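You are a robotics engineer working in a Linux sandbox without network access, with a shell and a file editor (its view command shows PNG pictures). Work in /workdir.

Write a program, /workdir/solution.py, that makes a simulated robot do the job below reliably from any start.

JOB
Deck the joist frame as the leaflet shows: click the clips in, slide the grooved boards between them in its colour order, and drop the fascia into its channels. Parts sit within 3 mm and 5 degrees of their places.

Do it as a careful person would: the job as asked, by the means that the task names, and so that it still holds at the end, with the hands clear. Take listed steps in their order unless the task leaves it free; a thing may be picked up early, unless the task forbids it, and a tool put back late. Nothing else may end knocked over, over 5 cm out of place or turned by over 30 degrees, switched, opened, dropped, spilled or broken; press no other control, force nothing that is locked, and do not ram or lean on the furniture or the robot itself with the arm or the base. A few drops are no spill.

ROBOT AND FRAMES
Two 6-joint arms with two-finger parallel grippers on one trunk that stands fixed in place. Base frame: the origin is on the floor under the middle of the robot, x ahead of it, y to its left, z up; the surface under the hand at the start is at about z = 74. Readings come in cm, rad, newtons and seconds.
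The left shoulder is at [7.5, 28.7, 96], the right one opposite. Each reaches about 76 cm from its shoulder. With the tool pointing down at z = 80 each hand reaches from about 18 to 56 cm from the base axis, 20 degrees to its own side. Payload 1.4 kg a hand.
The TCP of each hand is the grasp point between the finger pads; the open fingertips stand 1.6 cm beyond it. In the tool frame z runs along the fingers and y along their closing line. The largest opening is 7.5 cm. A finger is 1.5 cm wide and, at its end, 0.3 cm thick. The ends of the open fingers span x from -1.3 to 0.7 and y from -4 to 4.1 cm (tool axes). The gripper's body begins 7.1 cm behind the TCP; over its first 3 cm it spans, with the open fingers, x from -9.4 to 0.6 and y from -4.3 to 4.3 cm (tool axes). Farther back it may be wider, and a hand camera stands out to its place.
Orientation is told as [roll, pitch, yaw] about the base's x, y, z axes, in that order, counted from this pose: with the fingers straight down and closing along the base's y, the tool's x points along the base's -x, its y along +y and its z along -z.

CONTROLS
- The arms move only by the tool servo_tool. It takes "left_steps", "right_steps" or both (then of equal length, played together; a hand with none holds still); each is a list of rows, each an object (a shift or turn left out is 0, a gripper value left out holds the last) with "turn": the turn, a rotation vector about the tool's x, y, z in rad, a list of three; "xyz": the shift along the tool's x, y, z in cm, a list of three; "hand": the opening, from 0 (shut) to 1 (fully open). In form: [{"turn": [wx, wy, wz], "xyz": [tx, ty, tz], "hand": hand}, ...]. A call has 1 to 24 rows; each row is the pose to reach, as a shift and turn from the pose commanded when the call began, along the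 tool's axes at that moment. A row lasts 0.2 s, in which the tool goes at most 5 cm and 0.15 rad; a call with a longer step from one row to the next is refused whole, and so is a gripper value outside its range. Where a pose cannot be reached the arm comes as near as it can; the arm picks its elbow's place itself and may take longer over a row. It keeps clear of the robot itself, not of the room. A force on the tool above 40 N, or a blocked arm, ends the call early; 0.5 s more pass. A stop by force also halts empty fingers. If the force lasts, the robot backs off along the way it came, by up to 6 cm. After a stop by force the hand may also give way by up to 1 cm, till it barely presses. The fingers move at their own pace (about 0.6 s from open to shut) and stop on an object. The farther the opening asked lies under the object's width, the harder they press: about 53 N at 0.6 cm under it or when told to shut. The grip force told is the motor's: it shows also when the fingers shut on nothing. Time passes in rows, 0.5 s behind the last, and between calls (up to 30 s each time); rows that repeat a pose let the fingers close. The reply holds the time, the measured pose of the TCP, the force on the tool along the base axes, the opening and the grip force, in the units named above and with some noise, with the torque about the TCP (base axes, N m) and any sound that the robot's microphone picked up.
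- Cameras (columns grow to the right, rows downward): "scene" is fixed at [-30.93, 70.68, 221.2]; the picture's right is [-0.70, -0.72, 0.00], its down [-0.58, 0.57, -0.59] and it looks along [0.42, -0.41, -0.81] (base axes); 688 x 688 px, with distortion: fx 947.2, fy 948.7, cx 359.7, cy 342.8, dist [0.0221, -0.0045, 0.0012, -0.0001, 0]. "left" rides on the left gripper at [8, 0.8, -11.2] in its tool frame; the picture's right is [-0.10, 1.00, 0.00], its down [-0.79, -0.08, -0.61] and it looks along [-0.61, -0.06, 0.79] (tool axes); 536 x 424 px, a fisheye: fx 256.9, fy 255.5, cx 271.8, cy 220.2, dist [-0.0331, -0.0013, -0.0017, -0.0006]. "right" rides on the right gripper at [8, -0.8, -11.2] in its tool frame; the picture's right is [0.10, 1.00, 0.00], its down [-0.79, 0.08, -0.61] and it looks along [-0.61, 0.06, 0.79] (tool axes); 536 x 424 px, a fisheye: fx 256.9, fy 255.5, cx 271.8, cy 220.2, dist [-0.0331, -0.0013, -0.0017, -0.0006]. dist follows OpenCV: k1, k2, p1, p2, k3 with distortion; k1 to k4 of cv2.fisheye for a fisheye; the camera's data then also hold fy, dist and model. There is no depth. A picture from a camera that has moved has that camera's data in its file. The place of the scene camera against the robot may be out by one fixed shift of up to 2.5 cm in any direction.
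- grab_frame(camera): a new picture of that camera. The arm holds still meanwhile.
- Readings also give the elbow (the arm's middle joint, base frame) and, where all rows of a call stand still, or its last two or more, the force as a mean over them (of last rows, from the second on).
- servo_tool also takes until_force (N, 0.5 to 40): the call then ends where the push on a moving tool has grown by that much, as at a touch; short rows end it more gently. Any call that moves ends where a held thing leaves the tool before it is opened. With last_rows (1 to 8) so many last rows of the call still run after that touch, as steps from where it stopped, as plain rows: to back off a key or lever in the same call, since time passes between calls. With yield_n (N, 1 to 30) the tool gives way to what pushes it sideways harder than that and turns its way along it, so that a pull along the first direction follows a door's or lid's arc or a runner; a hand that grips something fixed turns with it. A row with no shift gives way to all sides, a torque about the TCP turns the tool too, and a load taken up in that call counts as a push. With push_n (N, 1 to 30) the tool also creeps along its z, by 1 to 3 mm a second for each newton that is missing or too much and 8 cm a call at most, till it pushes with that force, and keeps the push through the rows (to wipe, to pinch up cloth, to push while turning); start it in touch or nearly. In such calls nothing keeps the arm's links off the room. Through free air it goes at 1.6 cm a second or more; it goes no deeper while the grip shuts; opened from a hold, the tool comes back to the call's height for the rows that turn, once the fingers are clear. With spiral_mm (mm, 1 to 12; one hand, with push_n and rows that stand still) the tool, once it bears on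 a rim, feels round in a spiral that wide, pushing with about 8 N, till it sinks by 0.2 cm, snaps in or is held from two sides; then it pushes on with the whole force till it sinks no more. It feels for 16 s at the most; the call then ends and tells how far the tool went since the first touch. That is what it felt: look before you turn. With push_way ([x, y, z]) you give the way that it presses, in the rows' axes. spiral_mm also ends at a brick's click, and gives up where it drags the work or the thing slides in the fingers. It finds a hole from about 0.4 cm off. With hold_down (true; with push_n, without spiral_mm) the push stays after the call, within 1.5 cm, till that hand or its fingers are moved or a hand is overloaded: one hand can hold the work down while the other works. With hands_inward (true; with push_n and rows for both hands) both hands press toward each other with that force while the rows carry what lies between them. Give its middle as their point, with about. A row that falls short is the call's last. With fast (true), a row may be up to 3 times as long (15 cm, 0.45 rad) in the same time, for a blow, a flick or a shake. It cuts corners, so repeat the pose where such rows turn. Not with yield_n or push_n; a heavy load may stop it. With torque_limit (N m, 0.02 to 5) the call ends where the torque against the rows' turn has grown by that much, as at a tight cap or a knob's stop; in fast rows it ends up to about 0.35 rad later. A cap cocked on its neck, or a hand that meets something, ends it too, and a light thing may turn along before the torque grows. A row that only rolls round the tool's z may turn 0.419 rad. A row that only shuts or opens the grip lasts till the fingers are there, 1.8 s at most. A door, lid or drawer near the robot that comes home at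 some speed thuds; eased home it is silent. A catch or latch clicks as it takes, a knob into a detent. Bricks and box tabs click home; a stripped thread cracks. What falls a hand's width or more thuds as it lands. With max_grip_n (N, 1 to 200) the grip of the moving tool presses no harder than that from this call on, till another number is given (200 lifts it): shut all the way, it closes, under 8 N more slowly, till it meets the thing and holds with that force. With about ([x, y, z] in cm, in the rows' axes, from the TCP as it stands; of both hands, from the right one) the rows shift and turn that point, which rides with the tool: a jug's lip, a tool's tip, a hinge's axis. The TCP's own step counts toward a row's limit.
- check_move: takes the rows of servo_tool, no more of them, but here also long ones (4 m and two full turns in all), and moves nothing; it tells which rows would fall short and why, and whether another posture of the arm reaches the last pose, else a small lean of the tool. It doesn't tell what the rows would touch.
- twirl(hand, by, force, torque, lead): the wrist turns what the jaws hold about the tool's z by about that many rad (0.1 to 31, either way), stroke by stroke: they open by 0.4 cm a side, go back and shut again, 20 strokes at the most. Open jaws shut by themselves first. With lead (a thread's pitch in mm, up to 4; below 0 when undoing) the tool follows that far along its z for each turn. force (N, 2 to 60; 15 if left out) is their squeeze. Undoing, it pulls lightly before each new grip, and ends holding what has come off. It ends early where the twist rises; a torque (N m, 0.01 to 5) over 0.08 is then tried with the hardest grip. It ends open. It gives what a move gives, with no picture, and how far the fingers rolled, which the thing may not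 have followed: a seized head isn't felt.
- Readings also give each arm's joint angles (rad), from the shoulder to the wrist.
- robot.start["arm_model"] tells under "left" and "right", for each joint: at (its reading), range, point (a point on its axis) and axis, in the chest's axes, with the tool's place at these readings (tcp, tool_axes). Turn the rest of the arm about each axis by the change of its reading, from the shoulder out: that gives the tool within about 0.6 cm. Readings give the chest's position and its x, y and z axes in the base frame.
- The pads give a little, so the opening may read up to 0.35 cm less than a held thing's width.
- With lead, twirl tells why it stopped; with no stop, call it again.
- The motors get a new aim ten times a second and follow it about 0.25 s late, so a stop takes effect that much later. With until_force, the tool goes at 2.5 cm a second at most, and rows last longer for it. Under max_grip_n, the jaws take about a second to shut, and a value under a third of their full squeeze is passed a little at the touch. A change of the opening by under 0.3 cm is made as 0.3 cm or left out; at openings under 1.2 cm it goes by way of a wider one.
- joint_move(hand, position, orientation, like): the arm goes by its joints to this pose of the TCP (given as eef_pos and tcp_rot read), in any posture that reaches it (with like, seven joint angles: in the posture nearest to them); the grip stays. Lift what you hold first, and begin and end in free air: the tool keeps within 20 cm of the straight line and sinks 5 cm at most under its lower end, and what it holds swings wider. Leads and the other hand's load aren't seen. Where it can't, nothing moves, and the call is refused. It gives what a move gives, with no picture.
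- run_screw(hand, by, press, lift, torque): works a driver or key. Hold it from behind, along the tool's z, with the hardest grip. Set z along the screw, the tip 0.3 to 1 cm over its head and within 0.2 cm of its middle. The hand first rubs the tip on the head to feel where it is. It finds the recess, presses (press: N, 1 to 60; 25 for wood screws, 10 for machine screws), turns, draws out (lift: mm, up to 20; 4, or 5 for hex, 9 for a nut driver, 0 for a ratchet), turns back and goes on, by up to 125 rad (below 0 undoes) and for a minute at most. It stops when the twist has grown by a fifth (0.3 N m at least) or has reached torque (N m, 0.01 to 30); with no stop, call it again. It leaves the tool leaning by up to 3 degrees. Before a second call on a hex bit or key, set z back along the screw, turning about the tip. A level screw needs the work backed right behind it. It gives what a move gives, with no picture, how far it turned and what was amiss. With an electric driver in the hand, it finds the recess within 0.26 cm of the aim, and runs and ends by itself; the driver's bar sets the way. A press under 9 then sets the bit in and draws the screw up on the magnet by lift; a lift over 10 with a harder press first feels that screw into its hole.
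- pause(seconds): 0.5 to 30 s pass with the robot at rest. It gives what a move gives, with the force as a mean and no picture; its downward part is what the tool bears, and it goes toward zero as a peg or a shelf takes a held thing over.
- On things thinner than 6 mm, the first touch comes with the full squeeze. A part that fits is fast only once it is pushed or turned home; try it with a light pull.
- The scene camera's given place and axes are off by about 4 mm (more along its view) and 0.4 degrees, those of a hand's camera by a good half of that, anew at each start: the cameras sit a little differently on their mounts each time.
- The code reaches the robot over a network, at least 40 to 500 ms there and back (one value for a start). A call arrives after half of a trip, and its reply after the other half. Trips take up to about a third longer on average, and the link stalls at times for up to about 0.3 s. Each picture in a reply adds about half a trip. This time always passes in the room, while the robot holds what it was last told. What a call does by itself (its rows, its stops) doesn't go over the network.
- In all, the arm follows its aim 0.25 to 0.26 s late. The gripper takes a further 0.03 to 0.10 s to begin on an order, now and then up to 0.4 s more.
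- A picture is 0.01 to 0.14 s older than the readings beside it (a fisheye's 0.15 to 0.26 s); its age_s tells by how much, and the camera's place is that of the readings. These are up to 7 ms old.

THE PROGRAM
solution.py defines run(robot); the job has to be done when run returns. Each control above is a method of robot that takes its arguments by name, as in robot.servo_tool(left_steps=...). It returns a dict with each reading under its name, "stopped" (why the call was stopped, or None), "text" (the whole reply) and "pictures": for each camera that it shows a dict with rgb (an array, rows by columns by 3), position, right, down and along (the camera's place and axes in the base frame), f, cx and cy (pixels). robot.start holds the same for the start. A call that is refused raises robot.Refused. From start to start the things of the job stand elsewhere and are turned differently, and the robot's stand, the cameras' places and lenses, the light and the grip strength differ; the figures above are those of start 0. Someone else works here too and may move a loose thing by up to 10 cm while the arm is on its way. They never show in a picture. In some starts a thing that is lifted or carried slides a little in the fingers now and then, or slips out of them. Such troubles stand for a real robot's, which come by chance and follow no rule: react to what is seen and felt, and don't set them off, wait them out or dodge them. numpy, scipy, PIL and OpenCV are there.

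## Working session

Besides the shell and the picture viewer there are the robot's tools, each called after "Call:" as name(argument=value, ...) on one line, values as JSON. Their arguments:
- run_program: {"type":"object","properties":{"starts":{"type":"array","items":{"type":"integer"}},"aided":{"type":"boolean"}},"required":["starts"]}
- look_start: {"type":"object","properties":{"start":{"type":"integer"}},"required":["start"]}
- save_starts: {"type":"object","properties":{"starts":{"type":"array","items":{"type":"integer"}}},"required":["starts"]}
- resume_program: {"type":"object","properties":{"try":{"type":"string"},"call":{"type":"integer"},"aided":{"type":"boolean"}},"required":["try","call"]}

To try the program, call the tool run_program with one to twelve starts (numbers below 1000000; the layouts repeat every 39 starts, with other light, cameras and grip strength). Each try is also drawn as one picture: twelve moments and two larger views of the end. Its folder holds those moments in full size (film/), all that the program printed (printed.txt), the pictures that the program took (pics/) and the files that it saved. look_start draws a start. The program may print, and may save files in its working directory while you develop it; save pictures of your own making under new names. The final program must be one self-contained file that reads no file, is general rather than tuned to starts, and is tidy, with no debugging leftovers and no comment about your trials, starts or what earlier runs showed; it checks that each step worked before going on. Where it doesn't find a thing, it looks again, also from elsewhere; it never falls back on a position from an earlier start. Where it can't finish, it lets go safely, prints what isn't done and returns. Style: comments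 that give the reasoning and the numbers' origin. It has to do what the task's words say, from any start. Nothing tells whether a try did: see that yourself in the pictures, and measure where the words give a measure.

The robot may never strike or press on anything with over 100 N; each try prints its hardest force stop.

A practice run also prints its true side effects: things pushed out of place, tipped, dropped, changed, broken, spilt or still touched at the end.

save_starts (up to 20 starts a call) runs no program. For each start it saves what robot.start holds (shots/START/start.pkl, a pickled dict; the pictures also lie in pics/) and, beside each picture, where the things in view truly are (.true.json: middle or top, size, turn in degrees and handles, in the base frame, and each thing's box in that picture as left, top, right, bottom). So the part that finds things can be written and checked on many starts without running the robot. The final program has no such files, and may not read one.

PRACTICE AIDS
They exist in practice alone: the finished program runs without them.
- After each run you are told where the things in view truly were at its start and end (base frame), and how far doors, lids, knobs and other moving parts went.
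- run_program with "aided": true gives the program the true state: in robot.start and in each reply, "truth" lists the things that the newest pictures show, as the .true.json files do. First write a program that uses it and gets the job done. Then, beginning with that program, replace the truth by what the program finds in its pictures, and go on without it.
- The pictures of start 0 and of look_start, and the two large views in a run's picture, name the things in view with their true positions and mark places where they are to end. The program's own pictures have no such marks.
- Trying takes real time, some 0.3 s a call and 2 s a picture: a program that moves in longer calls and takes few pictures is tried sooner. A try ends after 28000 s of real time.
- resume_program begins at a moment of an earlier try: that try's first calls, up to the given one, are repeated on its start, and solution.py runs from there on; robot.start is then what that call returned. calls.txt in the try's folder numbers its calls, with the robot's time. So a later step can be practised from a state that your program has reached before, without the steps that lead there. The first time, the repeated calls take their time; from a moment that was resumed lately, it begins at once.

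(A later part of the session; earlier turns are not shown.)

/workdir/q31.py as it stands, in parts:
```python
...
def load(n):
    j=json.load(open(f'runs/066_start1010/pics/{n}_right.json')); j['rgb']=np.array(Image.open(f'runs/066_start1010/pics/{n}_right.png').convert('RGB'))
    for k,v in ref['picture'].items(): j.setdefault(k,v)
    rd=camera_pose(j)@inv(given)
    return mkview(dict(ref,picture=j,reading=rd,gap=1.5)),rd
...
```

View /workdir/v/a.png

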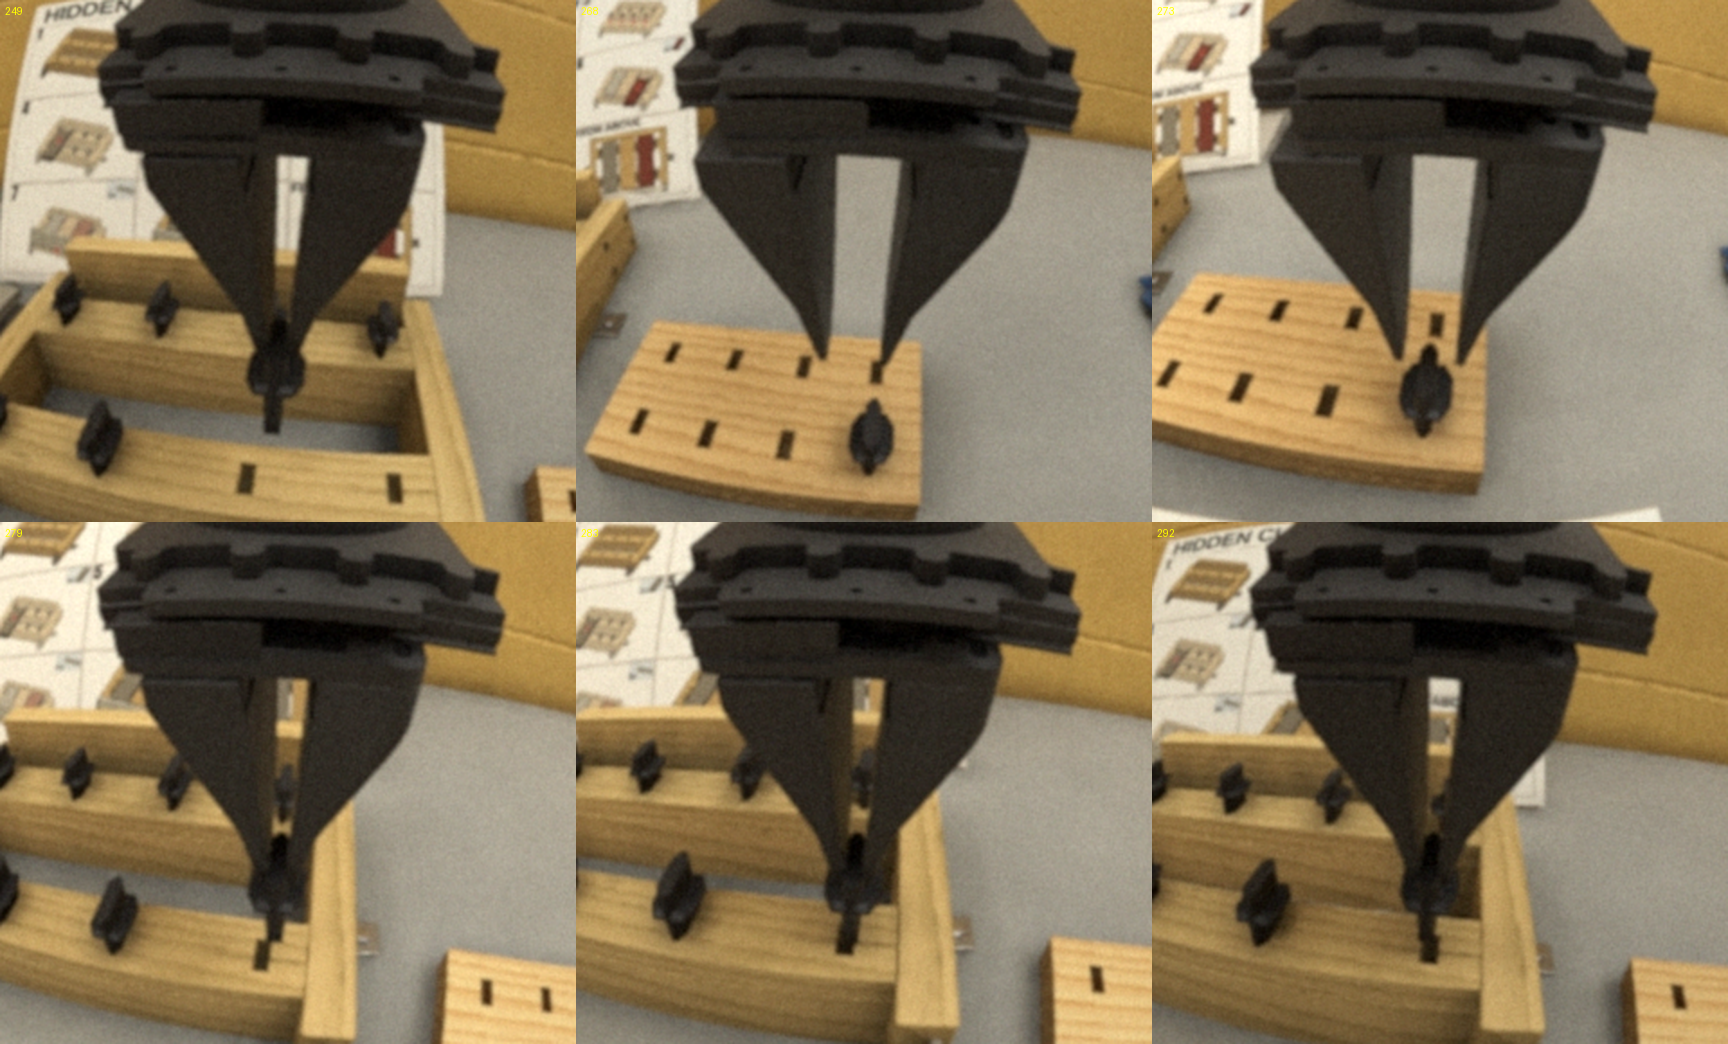

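```bash
cd /workdir && ls runs/071_start1034; sed -n '245,330p' runs/071_start1034/calls.txt | cut -c1-200
```

```text
calls.txt
film
film.png
pics
printed.txt
solution.py
245 483.8 s servo_tool
246 484.0 s grab_frame
247 486.4 s servo_tool
248 488.1 s servo_tool
249 490.9 s servo_tool
250 491.2 s grab_frame
251 494.4 s servo_tool
252 494.8 s grab_frame
253 498.0 s servo_tool
254 498.3 s grab_frame
255 501.7 s servo_tool
256 502.0 s grab_frame
257 504.6 s servo_tool
258 506.2 s servo_tool
259 509.3 s servo_tool
260 509.6 s grab_frame
261 511.9 s servo_tool
262 513.5 s servo_tool
263 516.5 s servo_tool
264 516.8 s grab_frame
265 519.2 s servo_tool
266 520.9 s servo_tool
267 523.9 s servo_tool
268 524.2 s grab_frame
269 527.5 s servo_tool
270 527.9 s grab_frame
271 531.0 s servo_tool
272 531.3 s grab_frame
273 534.7 s servo_tool
274 535.0 s grab_frame
275 537.4 s servo_tool
276 539.0 s servo_tool
277 542.0 s servo_tool
278 542.3 s grab_frame
279 545.7 s servo_tool
280 546.0 s grab_frame
281 549.5 s servo_tool
282 549.8 s grab_frame
283 553.2 s servo_tool
284 553.5 s grab_frame
285 555.9 s servo_tool
286 557.5 s servo_tool
287 560.3 s servo_tool
288 560.6 s grab_frame
289 563.9 s servo_tool
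290 564.2 s grab_frame
291 566.6 s servo_tool
292 568.3 s servo_tool
293 571.3 s servo_tool
294 571.6 s grab_frame
295 574.8 s servo_tool
296 575.2 s grab_frame
297 577.6 s servo_tool
298 579.3 s servo_tool
299 580.6 s servo_tool
300 580.9 s grab_frame
301 584.1 s servo_tool
302 584.5 s grab_frame
303 587.8 s servo_tool
304 588.0 s grab_frame
305 591.3 s servo_tool
306 591.6 s grab_frame
307 593.8 s servo_tool
308 595.4 s servo_tool
309 598.2 s servo_tool
310 598.5 s grab_frame
311 601.0 s servo_tool
312 602.7 s servo_tool
313 605.5 s servo_tool
314 605.8 s grab_frame
315 609.3 s servo_tool
316 609.6 s grab_frame
317 612.8 s servo_tool
318 613.1 s grab_frame
319 616.6 s servo_tool
320 616.9 s grab_frame
321 619.3 s servo_tool
322 620.9 s servo_tool
323 623.9 s servo_tool
324 624.2 s grab_frame
325 627.4 s servo_tool
326 627.8 s grab_frame
327 631.0 s servo_tool
328 631.2 s grab_frame
329 634.5 s servo_tool
330 634.8 s grab_frame
```

```bash
cd /workdir && cat src/40_hand.py
```

```text
# ---------------------------------------------------------------------------
# Arms and hands
# ---------------------------------------------------------------------------

JOINTS = [0, 1, 3, 4, 5, 6]  # the third of the seven readings is a dummy
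STIFFNESS = np.array([80, 80, 80, 10, 10, 10])  # N m/rad, as the joints give under a push on the table
ELBOW = 0.6  # rad. The arm is straight at 0.25; bent this far it has 0.8 cm of reach to spare, at 0.9 rad 2.8 cm.
PLAY = np.array([0.012, 0.0, 0.025, 0.025, 0.025, 0.025])  # rad: a little over twice what friction holds each joint back


def camera_pose(picture):
    axes = np.array([picture[name] for name in ('right', 'down', 'along')]).T
    return pose(picture['position'], turned(rotvec(axes)))


class Arm:
    """The arm's kinematics, from the model that the robot gives at the start."""

    def __init__(self, start, side):
        model = start['arm_model'][side]
        chest = pose(start['chest position'], np.array(start['chest axes']).T)
        self.home = np.array(model['at'])[JOINTS]
        self.axes = np.array(model['axis'])[JOINTS] @ chest[:3, :3].T
        self.axes /= norm(self.axes, axis=1, keepdims=True)
        self.pivots = apply(chest, np.array(model['point'])[JOINTS])
        self.limits = np.array(model['range'])[JOINTS].T
        self.tool = chest @ pose(model['tcp'], turned(rotvec(np.array(model['tool_axes']).T)))

    def forward(self, joints):
        """Tool pose and its Jacobian."""
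        T, axes, pivots = np.eye(4), [], []
        for axis, pivot, R in zip(self.axes, self.pivots, turned(self.axes * (joints - self.home)[:, None])):
            axes.append(T[:3, :3] @ axis)
            pivots.append(apply(T, pivot))
            T = T @ pose(pivot - R @ pivot, R)
        T = T @ self.tool
        return T, np.vstack([np.cross(axes, T[:3, 3] - pivots).T, np.transpose(axes)])

    def solve(self, target, joints=None):
        """Joint angles for a tool pose, or None if it is out of reach."""
        joints = self.home if joints is None else joints
        scale = np.array([1, 1, 1, 20, 20, 20.0])  # a radian counts like the hand's length
        for _ in range(40):
            T, J = self.forward(joints)
            miss = np.r_[target[:3, 3] - T[:3, 3], rotvec(target[:3, :3] @ T[:3, :3].T)] * scale
            if norm(miss) < 0.005:
                return joints
            J = J * scale[:, None]
            step = J.T @ np.linalg.solve(J @ J.T + 0.2 * np.eye(6), miss)
            joints = np.clip(joints + step * min(1, 0.4 / np.abs(step).max()), *self.limits)
        return None

    def allows(self, joints, elbow):
        """A solution with the elbow still bent by that much (rad) and no joint at its stop."""
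        return joints is not None and joints[2] > elbow and \
            np.all(joints > self.limits[0] + 0.06) and np.all(joints < self.limits[1] - 0.06)


class Hand:
    """One hand. Poses given to it are true ones: `offset` and `twist` turn readings into them."""

    def __init__(self, robot, side):
        self.robot, self.side = robot, side
        self.mirror = 1 if side == 'right' else -1
        self.arm = Arm(robot.start, side)
        self.offset, self.twist = np.zeros(3), np.eye(3)
        self.table_colour = np.array([140.0, 128.0, 110.0])  # a first guess: the room's light is warm
        self.sounds = set()  # heard during its calls
        self.load = None  # the width of what it holds
        self.cargo = np.zeros((0, 3))  # points on that, if it is long (tool axes)
        self.note(robot.start)
        self.aim = self.reading
        self.first_picture = robot.start['pictures'][side]
        self.mount = self.given_mount = inv(self.reading) @ camera_pose(self.first_picture)

    def note(self, reply):
        R = Rotation.from_euler('xyz', reply[self.side + '_tcp_rot']).as_matrix() @ DOWN
        self.reading = pose(reply[self.side + '_eef_pos'], R)
        self.joints = np.array(reply[self.side + '_joint angles'])[JOINTS]
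        self.force = np.array(reply[self.side + '_wrist_force'])  #DBG
        self.gap = reply[self.side + '_finger_gap']
        self.reply = reply
        self.sounds.update(sound for sound in ('snap', 'pop') if re.search(f'heard.*{sound}', reply['text']))

    @property
    def pose(self):
        return self.as_true(self.reading)

    @property
    def camera(self):
        return self.pose @ self.mount

    def as_true(self, T):
        return pose(T[:3, 3] + self.offset, self.twist @ T[:3, :3])

    def as_read(self, T):
        return pose(T[:3, 3] - self.offset, self.twist.T @ T[:3, :3])

    def correct(self, true_camera, reading=None):
        """Take over where a picture showed the camera to be (at an earlier reading, if given)."""
        T, reading = true_camera @ inv(self.mount), self.reading if reading is None else reading
        self.offset = T[:3, 3] - reading[:3, 3]
        self.twist = turned(rotvec(T[:3, :3] @ reading[:3, :3].T))

    def reaches(self, T, elbow=ELBOW):
        return self.arm.allows(self.arm.solve(self.as_read(T)), elbow)

    def strain(self, T, elbow=ELBOW):
        """What a pose costs: infinite out of reach, and something where the arm is stretched or its wrist wound up."""
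        joints = self.arm.solve(self.as_read(T))
        if not self.arm.allows(joints, elbow):
            return np.inf
        spare = min((joints - self.arm.limits[0]).min(), (self.arm.limits[1] - joints).min())
        return 5 * max(0, 1.1 - joints[2]) + 25 * max(0, 0.85 - joints[2]) + 10 * max(0, 0.25 - spare)

    def off_body(self, T, gap):
        """Least distance of the hand and its load from the robot's body, which the robot judges by the readings."""
        balls = hand_hull(self.mirror, gap)
        if self.load:
            balls = np.vstack([balls, np.pad(self.cargo, ((0, 0), (0, 1)))])
        return min((distance_to_box(apply(self.as_read(T), balls[:, :3]), np.eye(4), box) - balls[:, 3]).min() for box in ROBOT_BOXES)

    def drawn_in(self, T):
        """The pose, drawn towards the shoulder until the elbow is well bent."""
        inward = (self.arm.pivots[0] - T[:3, 3]) * (1, 1, 0)
        steps = (pose(inward / norm(inward) * step) @ T for step in range(8))
        return next((step for step in steps if self.reaches(step, 0.75)), T)

    def detour(self, start, end):
        """Poses to pass on the way, if a straight line would run a joint into its stop: those of a move by the joints."""
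        first, last = (self.arm.solve(self.as_read(T)) for T in (start, end))
        joints, parts = first, np.arange(1, 6) / 6
        for part in parts:
            if joints is not None:
                joints = self.arm.solve(self.as_read(between(start, end, part)), joints)
                joints = joints if self.arm.allows(joints, 0.3) else None
        if first is None or last is None or (joints is not None and np.abs(joints - last).max() < 1):
            return []
        vias = [self.as_true(self.arm.forward(first + part * (last - first))[0]) for part in parts]
        print('   DETOUR')  #DBG
        return [pose((*T[:2, 3], between(start, end, part)[2, 3]), T[:3, :3]) for T, part in zip(vias, parts)]

    def crossing(self, start, end):
        """Poses to pass between these two. A long load that turns close by would hit the robot, so it is taken further out."""
        for out in range(0, 16, 2):
            way = [shift(out) @ start, *self.detour(shift(out) @ start, shift(out) @ end), shift(out) @ end]
            if all(self.off_body(between(a, b, part), self.gap) > 0 for a, b in zip(way, way[1:]) for part in np.arange(1, 8) / 8):
                if out: print('   OUT', out)  #DBG
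                return way if out else way[1:-1]
        return self.detour(start, end)

    def told(self, words):
        return words in self.reply['text']

    def send(self, aims, gap=None, **options):
        """One call through these commanded poses; tells whether it ran to its end."""
        rows = []
        for aim in aims:
            step = inv(self.aim) @ aim
            rows.append({'xyz': step[:3, 3].tolist(), 'turn': rotvec(step).tolist()})
            if gap is not None:
                rows[-1]['hand'] = gap / FULL_GAP
        self.note(self.robot.servo_tool(**{self.side + '_steps': rows}, **options))
        # A call that is cut short leaves the command where the tool stands.
        whole = not self.reply['stopped'] and not self.told('out of reach') and not self.told('now the measured')
        self.aim = aims[-1] if whole else self.reading
        extra = [t for t in self.reply['text'].split('\n') if not t.startswith(('left_', 'right_', 'time_s', 'chest', 'left joints', 'right joints'))]  #DBG
        print(f"   {self.side[0]} t={self.reply['time_s']} n={len(rows)} at {self.pose[:3, 3]} lag {self.reading[:3, 3] - aims[-1][:3, 3]} F {self.force} gap {self.gap}/{self.reply[self.side + '_gripper_force']:.0f} { {k: v for k, v in options.items() if k != 'push_way'} or ''} {extra or ''}")  #DBG
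        if self.told('heard') and not self.told('heard: snap'): print('!', self.reply['time_s'], [t for t in extra if 'heard' in t])  #DBG
        if self.told('out of reach'):  # the arm is still swinging from its sudden halt
            self.note({**self.robot.pause(seconds=1.0), 'text': self.reply['text'], 'stopped': self.reply['stopped']})
            self.aim = self.reading
        if self.load and self.gap < 0.55 * self.load:
            self.load = None
            raise Slip(f'what the {self.side} hand held has slipped out')
        return whole

    def follow(self, aims, gap=None, pace=4.5, rest=1, **options):
        """Go through commanded poses in straight lines at up to `pace` cm a row, then rest some rows.

        The arms are springy and would swing on after a sudden stop, so each leg is eased in and out.
        """
        rows, last = [], self.aim
        for aim in aims:
            way, turn = aim[:3, 3] - last[:3, 3], rotvec(aim[:3, :3] @ last[:3, :3].T)
            count = int(np.ceil(np.pi / 2 * max(norm(way) / pace, norm(turn) / 0.14, 1e-6)))
            rows += [between(last, aim, part) for part in (1 - np.cos(np.pi * np.arange(1, count + 1) / count)) / 2]
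            last = aim
        rows += [last] * rest
        calls = np.array_split(np.arange(len(rows)), (len(rows) + 23) // 24)
        return all(self.send(rows[call[0]:call[-1] + 1], gap, **options) for call in calls)

    def move(self, *targets, **options):
        return self.follow([self.as_read(T) for T in targets], **options)

    def miss(self, target, point):
        """Shift and turn that would bring `point` (tool axes) to where it is with the tool at the target."""
        return ((target - self.pose) @ point)[:3, 3], rotvec(target[:3, :3] @ self.pose[:3, :3].T)

    def aimed_off(self, target, point, askew):
        """The command plus what the tool misses. A turn under `askew` (rad) would only be lost in the wrist's friction."""
        way, turn = self.miss(target, point)
        turn = turned(turn * (norm(turn) >= askew))
        return pose(self.aim[:3, 3] + way - (turn - np.eye(3)) @ self.pose[:3, :3] @ point[:3, 3], turn @ self.aim[:3, :3])

    def settle(self, target, within=0.1, tries=3, above=0.15, askew=0.015, point=shift()):
        """Joint friction leaves the tool some millimetres off its command, so aim off by what is missing.

        It is content with `point` `within` this distance sideways, up to `above` too high or low, and `askew`.
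        """
        for attempt in range(tries + 1):
            way, turn = self.miss(target, point)
            if norm(way[:2]) < within and abs(way[2]) < above and norm(turn) < askew:
                return True
            # Friction accounts for a centimetre; a tool that lags more is up against something.
            blocked = attempt and norm(self.aim[:3, 3] - self.reading[:3, 3]) > 1.8
            if attempt == tries or blocked or not self.follow([self.aimed_off(target, point, askew)], pace=1.5):
                return False

    def come_down(self, aim):
        """Reach a command from above, with each joint already turning the way that it turns to go further down.

        Friction then holds every joint back alike each time, and the tool goes on down without swerving.
        """
        joints = self.arm.solve(aim, self.joints)
        if joints is None:
            raise Setback(f'the {self.side} arm does not reach that far')
        rates = np.linalg.solve(self.arm.forward(joints)[1], (0, 0, -1, 0, 0, 0))
        run_up = shift(z=2.5) @ self.arm.forward(joints - np.where(rates > -0.001, PLAY, -PLAY))[0]
        self.follow([shift(z=1.5) @ self.aim, run_up, run_up, aim], pace=1.2, rest=2)

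    def bent(self, T, point, forces):
        """Commands with which the tool at T (as read) pushes straight down through a point (tool axes) with these forces.

        The wrist is far softer than the shoulder, so a command that just sinks would push askew.
        Instead each joint is told to turn as far as the load would bend it.
        """
        joints = self.arm.solve(T, self.joints)
        joints = self.joints if joints is None else joints
        free, J = self.arm.forward(joints)
        bend = J.T @ np.r_[-UP, np.cross(free[:3, :3] @ point, -UP)] / 100 / STIFFNESS
        return [T @ inv(free) @ self.arm.forward(joints + bend * force)[0] for force in forces]

    def press(self, point, force):
        """Push down until the force has grown by this much; the command goes half as far again, for the joints' friction."""
        before = self.aim
        aims = self.bent(before, point, np.arange(1, 25) / 16 * force)
        self.send(aims, until_force=force)
        if not self.reply['stopped']:
            last_row = re.search(r'the arm can: row (\d+)', self.reply['text'])
            self.aim = aims[int(last_row[1]) - 1 if last_row else -1]
            self.follow([before])

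    def slide(self, way, **options):
        """Shift the command by this much along the base's axes."""
        return self.follow([pose(way) @ self.aim], **options)

    def grip(self, gap):
        self.load = None
        self.send([self.aim] * 3, gap)

    def view(self, picture, gap):
        """A picture of this hand's camera with the hand's own parts masked."""
        view, to_camera = View(picture, self.table_colour), inv(self.mount)
        for side, lines in finger_lines(self.mirror, gap):
            for part in (slice(0, 2), slice(1, None)):
                view.cover(apply(to_camera, np.vstack([line[part] for line in lines])))
            root = ((-5, 0.6), side * (gap / 2 + np.array([0.25, 2.4])), (-7.5, -5))
            view.cover(apply(to_camera, corners(root)))
        # The rack and the body behind it, in slices, since the fisheye bends their edge.
        for y in np.arange(-4.8, 4, 1.6):
            view.cover(apply(to_camera, corners(((0, 0.7), (y, y + 1.6), (-14, -6.5)))))
        return view

    def look(self, masked=True):
        """A picture taken at rest: it is a quarter of a second old, so a swinging hand would be misplaced."""
        for _ in range(3):
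            picture = self.robot.grab_frame(camera=self.side)['pictures'][self.side]
            moved = norm((self.reading @ self.given_mount)[:3, 3] - picture['position'])
            if moved < 0.22:
                break
            print('   swinging', moved)  #DBG
            self.note(self.robot.pause(seconds=0.5))
        view = self.view(picture, self.gap) if masked else View(picture, self.table_colour)
        LOG.append(dict(side=self.side, picture=picture, reading=self.reading, pose=self.pose, mount=self.mount, white=self.table_colour, gap=self.gap, t=self.reply['time_s'], truth=getattr(self.robot, 'truth', None)))  #DBG
        print(f'   pic {len(LOG) - 1} {self.side}')  #DBG
        return view

    def calibrate(self):
        """The camera sits some 2 mm off its given place; its view of the open fingers tells how."""
        view = self.look(masked=False)
        # Turned about the camera, so that the slack stays a shift of 2 mm and a turn of 0.2 degrees.
        shape = finger_shape(self.mirror, self.gap)
        shape.points = shape.points - self.mount[:3, 3]
        to_eye = pose(self.mount[:3, 3])
        fit = search(view, shape, inv(self.mount) @ to_eye, (0.2, 0.2, 0.2, 0.2, 0.2, 0.2), radius=10)
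        print('calib', self.side, fit.share, fit.count, show(to_eye @ inv(fit.T)))  #DBG
        if fit.share > 0.6:
            self.mount = to_eye @ inv(fit.T)
        return fit.share > 0.6
```

```bash
cd /workdir && cat dv.py | head -80; ls runs/071_start1034/pics | grep right.png | sed 's/_right.png//' | tr '\n' ' '; cat runs/071_start1034/pics/292_right.json | head -c 900
```

```text
from core import *
from PIL import Image
from lib import sheet
def getlog(run): return pickle.load(open(f'runs/{run}/log.pkl','rb'))
class FakeRobot:
    def __init__(s,l): s.l=l
    def grab_frame(s,camera): return {'pictures':{camera:s.l['picture']}}
def mkview(l,**kw):
    h=Hand.__new__(Hand); h.robot=FakeRobot(l); h.side=l['side']; h.mirror=1 if h.side=='right' else -1; h.mount=l['mount']; h.table_colour=l.get('white',np.full(3,128.)); h.gap=l['gap']; h.reading=l['reading']; h.offset=np.zeros(3); h.twist=np.eye(3); h.reply={'time_s':0}; h.given_mount=inv(l['reading'])@camera_pose(l['picture'])
    import io,contextlib
    with contextlib.redirect_stdout(io.StringIO()): v=h.look(**kw)
    return v
def overlay(v,items,box=None,k=3,g=1.4,mask=False,label=None):
    im=(255*(v.rgb/255.)**(1/g)).astype(np.uint8)
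    if mask: im[v.free==0]=(im[v.free==0]*.6+np.array([0,0,100])*.4).astype(np.uint8)
    im=cv2.resize(im,None,fx=k,fy=k,interpolation=cv2.INTER_CUBIC)
    for shape,T in items:
        px,n,seen=shape.outline(v,T)
        for (u,w),s in zip(px,seen):
            if abs(u)<2000 and abs(w)<2000: cv2.circle(im,(int((u+.5)*k),int((w+.5)*k)),1,(0,255,255) if s else (255,0,0),-1)
    if box is not None: im=im[int(box[1]*k):int(box[3]*k),int(box[0]*k):int(box[2]*k)]
    im=np.ascontiguousarray(im[::-1,::-1])
    if label is not None: cv2.putText(im,str(label),(5,20),0,.6,(0,0,255),2)
    return im
000 006 007 042 045 051 054 056 059 061 066 069 072 074 079 082 087 089 092 094 099 101 104 106 111 113 116 118 125 130 136 138 140 142 150 152 158 160 162 165 167 174 177 183 185 192 196 203 205 207 210 212 219 221 230 234 236 238 240 242 249 251 253 257 260 262 268 273 279 281 283 285 288 292 294 296 298 303 307 311 313 315 317 322 324 326 328 332 334 339 341 345 347 349 351 356 360 362 364 366 370 372 375 377 381 383 385 387 391 393 396 398 402 404 406 408 412 414 417 419 423 425 427 429 433 435 440 442 444 448 450 452 454 458 460 463 467 469 471 473 477 481 483 488 490 492 494 498 502 504 508 510 513 515 519 521 523 525 529 531 533 537 540 544 546 548 550 554 556 558 560 564 566 569 571 575 577 581 583 587 589 593 595 597 600 604 606 610 612 614 616 620 622 624 628 630 635 637 641 643 645 647 651 655 657 661 663 666 670 672 674 676 {"position": [25.22, -4.35, 90.62], "right": [-0.0598, 0.998, -0.0208], "down": [0.4211, 0.0441, 0.906], "along": [0.9051, 0.0455, -0.4229], "f": 256.9, "cx": 271.8, "cy": 220.2, "fy": 255.5, "dist": [-0.0331, -0.0013, -0.0017, -0.0006], "model": "fisheye", "age_s": 0.179}
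```

```bash
cd /workdir && cat src/50_room.py | head -200
```

```text
# ---------------------------------------------------------------------------
# The work place: what is where
# ---------------------------------------------------------------------------

# Tool poses (x, y, z, lean) of the left hand from which its camera overlooks the table; the right
# hand's are their mirror images. An idle hand waits further out, so that the other can reach across the middle.
LOOKOUTS = [(31, 27, 102, 22), (25, 27, 102, 0), (36, 10, 102, 22), (38, 40, 100, 25), (26, 8, 102, 0), (28, 22, 90, -15)]
ASIDE = (28, 45, 102, 15)
# The fascia, 7.5 cm high, is the tallest thing on the table; fingers and load pass 2.5 cm over it.
CLEAR = TABLE + 10
TABLE_TOP = ((-30, 24), (-52, 41), (-8, 6))  # in frame axes; what lies further off belongs to other work


class Room:
    """Both hands and all that they have seen. The frame is screwed down, so it anchors every pose."""

    def __init__(self, robot):
        self.left, self.right = self.hands = Hand(robot, 'left'), Hand(robot, 'right')
        self.frame = None
        self.holder = Thing('clip holder', (10, 16, 2), WOOD, (-0.05, 0.19, 0.33))
        self.fascia = Thing('fascia', STANDING, LIGHT, (0.55, 0.0, 0.0))
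        self.grey = Thing('grey board', BOARD, WARM, (-0.05, 0.06, 0.09), spread=0.05)
        self.beige = Thing('beige board', BOARD, WOOD, (0.15, 0.18, 0.37))
        self.red = Thing('red board', BOARD, RED, (-0.8, 0.65, 0.28), spread=0.18, inset=0.055)
        self.loose = [self.fascia, self.red, self.holder, self.beige, self.grey]  # the plainest to see first
        self.holder.seats = list(HOLDER_SEATS)
        self.parked = []                  # slots in which a clip stands loose
        self.clicked = []                 # slots in which a clip is home
        self.laid = {}                    # lanes with a board, and how far it is from home

    def other(self, hand):
        return self.left if hand is self.right else self.right

    # -- getting about ------------------------------------------------------

    def clearance(self, hand, T, gap, but=()):
        """Least distance of the hand in this pose from the things on the table and the robot's body."""
        balls = hand_hull(hand.mirror, gap)
        boxes = [(self.frame, LEAFLET_BOX)]
        boxes += [(self.frame, box) for box in FRAME_BOXES if 'frame' not in but]
        boxes += [(thing.T, box) for thing in self.loose if thing.T is not None and thing not in but
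                  for box in [thing.box] + thing.solids]
        centres = apply(T, balls[:, :3])
        return min(hand.off_body(T, gap), *((distance_to_box(centres, place, box) - balls[:, 3]).min() for place, box in boxes))

    def in_sight(self, hand, T, thing, place):
        """How much of the outline of a thing at this place the others leave in sight of a hand at T."""
        points, eye = apply(place, thing.shape().points), (T @ hand.mount)[:3, 3]
        hidden = [behind(apply(inv(other), points), apply(inv(other), eye), [grown(box, 0.6)]) for other, box in self.obstacles(thing)]
        return 1 - np.any(hidden, 0).mean()

    def travel(self, hand, target, gap=None, **options):
        """Like go, but the other hand makes way first."""
        other = self.other(hand)
        aside = self.lookout(other, ASIDE)
        if norm(other.pose[:3, 3] - aside[:3, 3]) > 4:
            self.go(other, aside)
        self.go(hand, target, gap, **options)

    def way(self, hand, target, height):
        """Poses that lead up to `height` (of the TCP), across, and down to the target."""
        if norm(hand.pose[:2, 3] - target[:2, 3]) < 3 and norm(rotvec(inv(hand.pose) @ target)) < 0.5:
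            return [target]
        up, over = (hand.drawn_in(shift(z=height - T[2, 3]) @ T) if T[2, 3] < height else None for T in (hand.pose, target))
        way = [up, *hand.crossing(hand.pose if up is None else up, target if over is None else over), over, target]
        return [T for T in way if T is not None]

    def go(self, hand, target, gap=None, height=CLEAR + 2, pace=4.5):
        arrived = hand.move(*self.way(hand, target, height), gap=gap, pace=pace, rest=2)
        if not arrived and (hand.reply['stopped'] or norm((hand.pose - target)[:3]) > 1.5):
            raise Setback(f'the {hand.side} arm was stopped on its way')
        # In free air the tool is within a centimetre of its true command, whatever a press has left over.
        if norm(hand.aim[:3, 3] - hand.reading[:3, 3]) > 1.0:
            hand.aim = hand.reading

    def lookout(self, hand, where=LOOKOUTS[0]):
        x, y, z, lean = where
        return tool_at((x, -hand.mirror * y, z), lean)

    def withdraw(self, gap=None):
        """Both hands to their lookouts. The one that reaches further across goes first, or the other would bar its way."""
        for hand in sorted(self.hands, key=lambda hand: -hand.mirror * hand.pose[1, 3]):
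            if norm((hand.pose - self.lookout(hand))[:3]) > 1.2:
                self.go(hand, self.lookout(hand))
            if gap is not None and abs(hand.gap - gap) > 0.5 and not hand.load:
                hand.grip(gap)

    def tamp(self, spot, force):
        """Push down on this spot (frame axes) with shut fingertips."""
        def tool(lean, above=0.0):
            return self.frame @ tool_at(spot + above * UP, lean) @ inv(FINGERTIP)

        costs = {(hand, lean): abs(lean - 22) / 10 + hand.strain(tool(lean)) + hand.strain(tool(lean, 3)) + 0.1 * max(0, hand.mirror * spot[1])
                 for hand in self.hands for lean in range(10, 50, 5) if self.clearance(hand, tool(lean), 0, ['frame']) > 1}
        if min(costs.values(), default=np.inf) == np.inf:
            raise Setback('no hand reaches the part that stands proud')
        hand, lean = min(costs, key=costs.get)
        print('TAMP', spot, hand.side, lean)  #DBG
        self.travel(hand, tool(lean, 3), 0)
        for above in (1.2, 0.5, 0.5):
            self.sight_frame(hand, hand.look())
            hand.come_down(hand.aimed_off(tool(lean, above), FINGERTIP, 0.03))
        hand.slide(((tool(lean) - hand.pose)[2, 3] - 0.5) * UP, pace=0.5)
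        print('  tip', (inv(self.frame) @ hand.pose @ FINGERTIP)[:3, 3] - spot)  #DBG
        hand.press(FINGERTIP[:3, 3], force)
        hand.slide(4 * UP, pace=1.5)

    # -- the frame ----------------------------------------------------------

    def fittings(self, but=None):
        """Boxes round the clips and boards on the frame, `but` the board in this lane."""
        solids = [box for slot in self.parked + self.clicked for box in clip_solids(*slot)]
        return solids + [laid_box(lane, short, 0 if short < HOME else 0.2) for lane, short in self.laid.items() if lane != but]

    def frame_edges(self, camera):
        """Boards that are home hide much of the frame, but serve in its stead: their tops are brighter than their sides."""
        eye, edges = (inv(self.frame) @ camera)[:3, 3], []
        for (tail, nose), sides, (_, top) in (laid_box(lane, 0) for lane, short in self.laid.items() if short < HOME):
            edges += [((tail, y, top), (nose, y, top), (0, -out, 0), 16) for y, out in zip(sides, (-1, 1)) if out * (eye[1] - y) > 3]
            if tail - eye[0] > 3:
                edges.append(((tail, sides[0] + 0.5, top), (tail, sides[1] - 0.5, top), (1, 0, 0), 6))
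        return frame_shape(self.fittings(), edges)

    def spot_frame(self, hand, view):
        """The frame's pose before the camera, or None. The wrist may be tilted by 6 degrees from its reading."""
        shape, guesses = frame_shape(), []
        for roll in (-4, 0, 4):
            for pitch in (-4, 0, 4):
                camera = pose(hand.camera[:3, 3], (spin(roll, pitch) @ hand.camera)[:3, :3])
                merit, T = sweep(view, camera, TABLE + FRAME_HEIGHT, shape, np.arange(-9, 10, 3))[0]
                guesses.append((merit, inv(camera) @ T))
        guesses.sort(key=lambda guess: -guess[0])
        fit = max((search(view, shape, T, (1.5, 1.5, 1.5, 3, 3, 3), 8) for _, T in guesses[:4]), key=Fit.hits)
        print('spot frame', fit.share, fit.count)  #DBG
        return fit.T if fit.share > 0.75 and fit.count > 150 else None

    def sight_frame(self, hand, view):
        """Correct the hand's pose by the frame in its picture; tells whether the frame showed."""
        shape, fits = self.frame_edges(hand.camera), []
        for camera, starts in ((hand.camera, 1), (hand.camera, 8), (hand.reading @ hand.mount, 16)):
            fits.append(search(view, shape, inv(camera) @ self.frame, (1, 1, 1, 3, 3, 3), starts=starts))
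            if fits[-1].share > 0.85:
                break
        fit = max(fits, key=Fit.hits)
        # A few edges are easily mismatched. Unless nearly all agree, they may not put the hand further from its
        # reading than it commonly strays.
        stray = norm((self.frame @ inv(hand.mount @ fit.T) - hand.reading)[:3, 3] / (1.8, 2.6, 2.0))
        good = fit.share > 0.7 and fit.count > (40 if stray < (1.5 if fit.share > 0.9 else 1) else 120)
        if good:
            hand.correct(self.frame @ inv(fit.T))
        print(f'   frame {fit.share:.2f}/{fit.count} {"" if good else "BAD "}offset {hand.offset} twist {np.degrees(rotvec(hand.twist))}')  #DBG
        return good

    def need_frame(self, hand, view):
        """Where the frame must show and does not, the hand takes its bearings anew from its lookout, and the step starts over."""
        if not self.sight_frame(hand, view):
            self.go(hand, self.lookout(hand))
            self.sight_frame(hand, hand.look())
            raise Setback('the frame does not show')

    def survey(self):
        """Calibrate both cameras and anchor the frame."""
        sightings = []
        for hand in self.hands:
            self.go(hand, self.lookout(hand), FULL_GAP)
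        for hand in self.hands:
            calibrated = False
            for where in LOOKOUTS:
                if where != LOOKOUTS[0]:
                    self.travel(hand, self.lookout(hand, where))
                calibrated = calibrated or hand.calibrate()
                view = hand.look()
                seen = self.spot_frame(hand, view)
                if calibrated and seen is not None:
                    sightings.append((hand, view, inv(seen), hand.reading))
                    break
            else:
                raise Setback(f'the {hand.side} camera does not find the joist frame')
        # A hand's position reads far better than its turn, so the line between the hands gives the frame's heading.
        in_frame = np.array([(camera @ inv(hand.mount))[:2, 3] for hand, _, camera, _ in sightings])
        as_read = np.array([reading[:2, 3] for *_, reading in sightings])
        self.frame = spin(yaw=np.angle(complex(*(as_read[0] - as_read[1])) / complex(*(in_frame[0] - in_frame[1])), True))
        self.frame[:3, 3] = (*(as_read.mean(0) - self.frame[:2, :2] @ in_frame.mean(0)), TABLE + FRAME_HEIGHT)
        print('frame', show(self.frame))  #DBG
        for hand, view, camera, reading in sightings:
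            camera = self.frame @ camera
            hand.correct(camera, reading)
            # The commonest hue before the frame and beside it is the bare table's.
            top, seen = view.from_above(view.colour, camera, TABLE)
            off = np.abs(GRID - self.frame[:2, 3] + (4, 0))
            cells = top[seen & (off[..., 0] < 20) & (off[..., 1] < 36) & ((off[..., 0] > 13) | (off[..., 1] > 16))]
            hues = shade(cells)[:, 1:]
            alike = max((norm(hues - hue, axis=1) < 0.06 for hue in hues[::50]), key=np.sum)
            balance = np.median(cells[alike], 0) / MID
            hand.table_colour = hand.table_colour * balance
            view.colour /= balance
            print('table', hand.table_colour, alike.mean())  #DBG
        # The boards lie to the left of the frame, holder and fascia to its right.
        for hand, view, camera, _ in sightings[::-1]:
            self.spot(view, self.frame @ camera, [t for t in self.loose if (t.size == BOARD) == (hand is self.left)])
```

```bash
cd /workdir && python3 - <<'E'
from PIL import Image, ImageDraw
import glob,json,numpy as np
idx=[142,167,212,253,262,285,288,292,298,303,307,317,328,334,339,351,366,377,387,398,408,419,429,440]
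ims=[]
for i in idx:
    f=f'runs/071_start1034/pics/{i:03d}_right.png'
    j=json.load(open(f[:-3]+'json'))
    im=Image.open(f).convert('RGB').rotate(180).crop((220,205,310,315))
    a=(255*(np.asarray(im)/255.)**(1/1.7)).astype(np.uint8)
    im=Image.fromarray(a).resize((270,330),Image.BICUBIC)
    ImageDraw.Draw(im).text((5,5),f"{i} {j['position']}",fill=(0,0,255))
    ims.append(im)
W=Image.new('RGB',(270*6,330*4))
for k,im in enumerate(ims): W.paste(im,((k%6)*270,(k//6)*330))
W.save('v/a.png')
E
```

```text
(no output)
```

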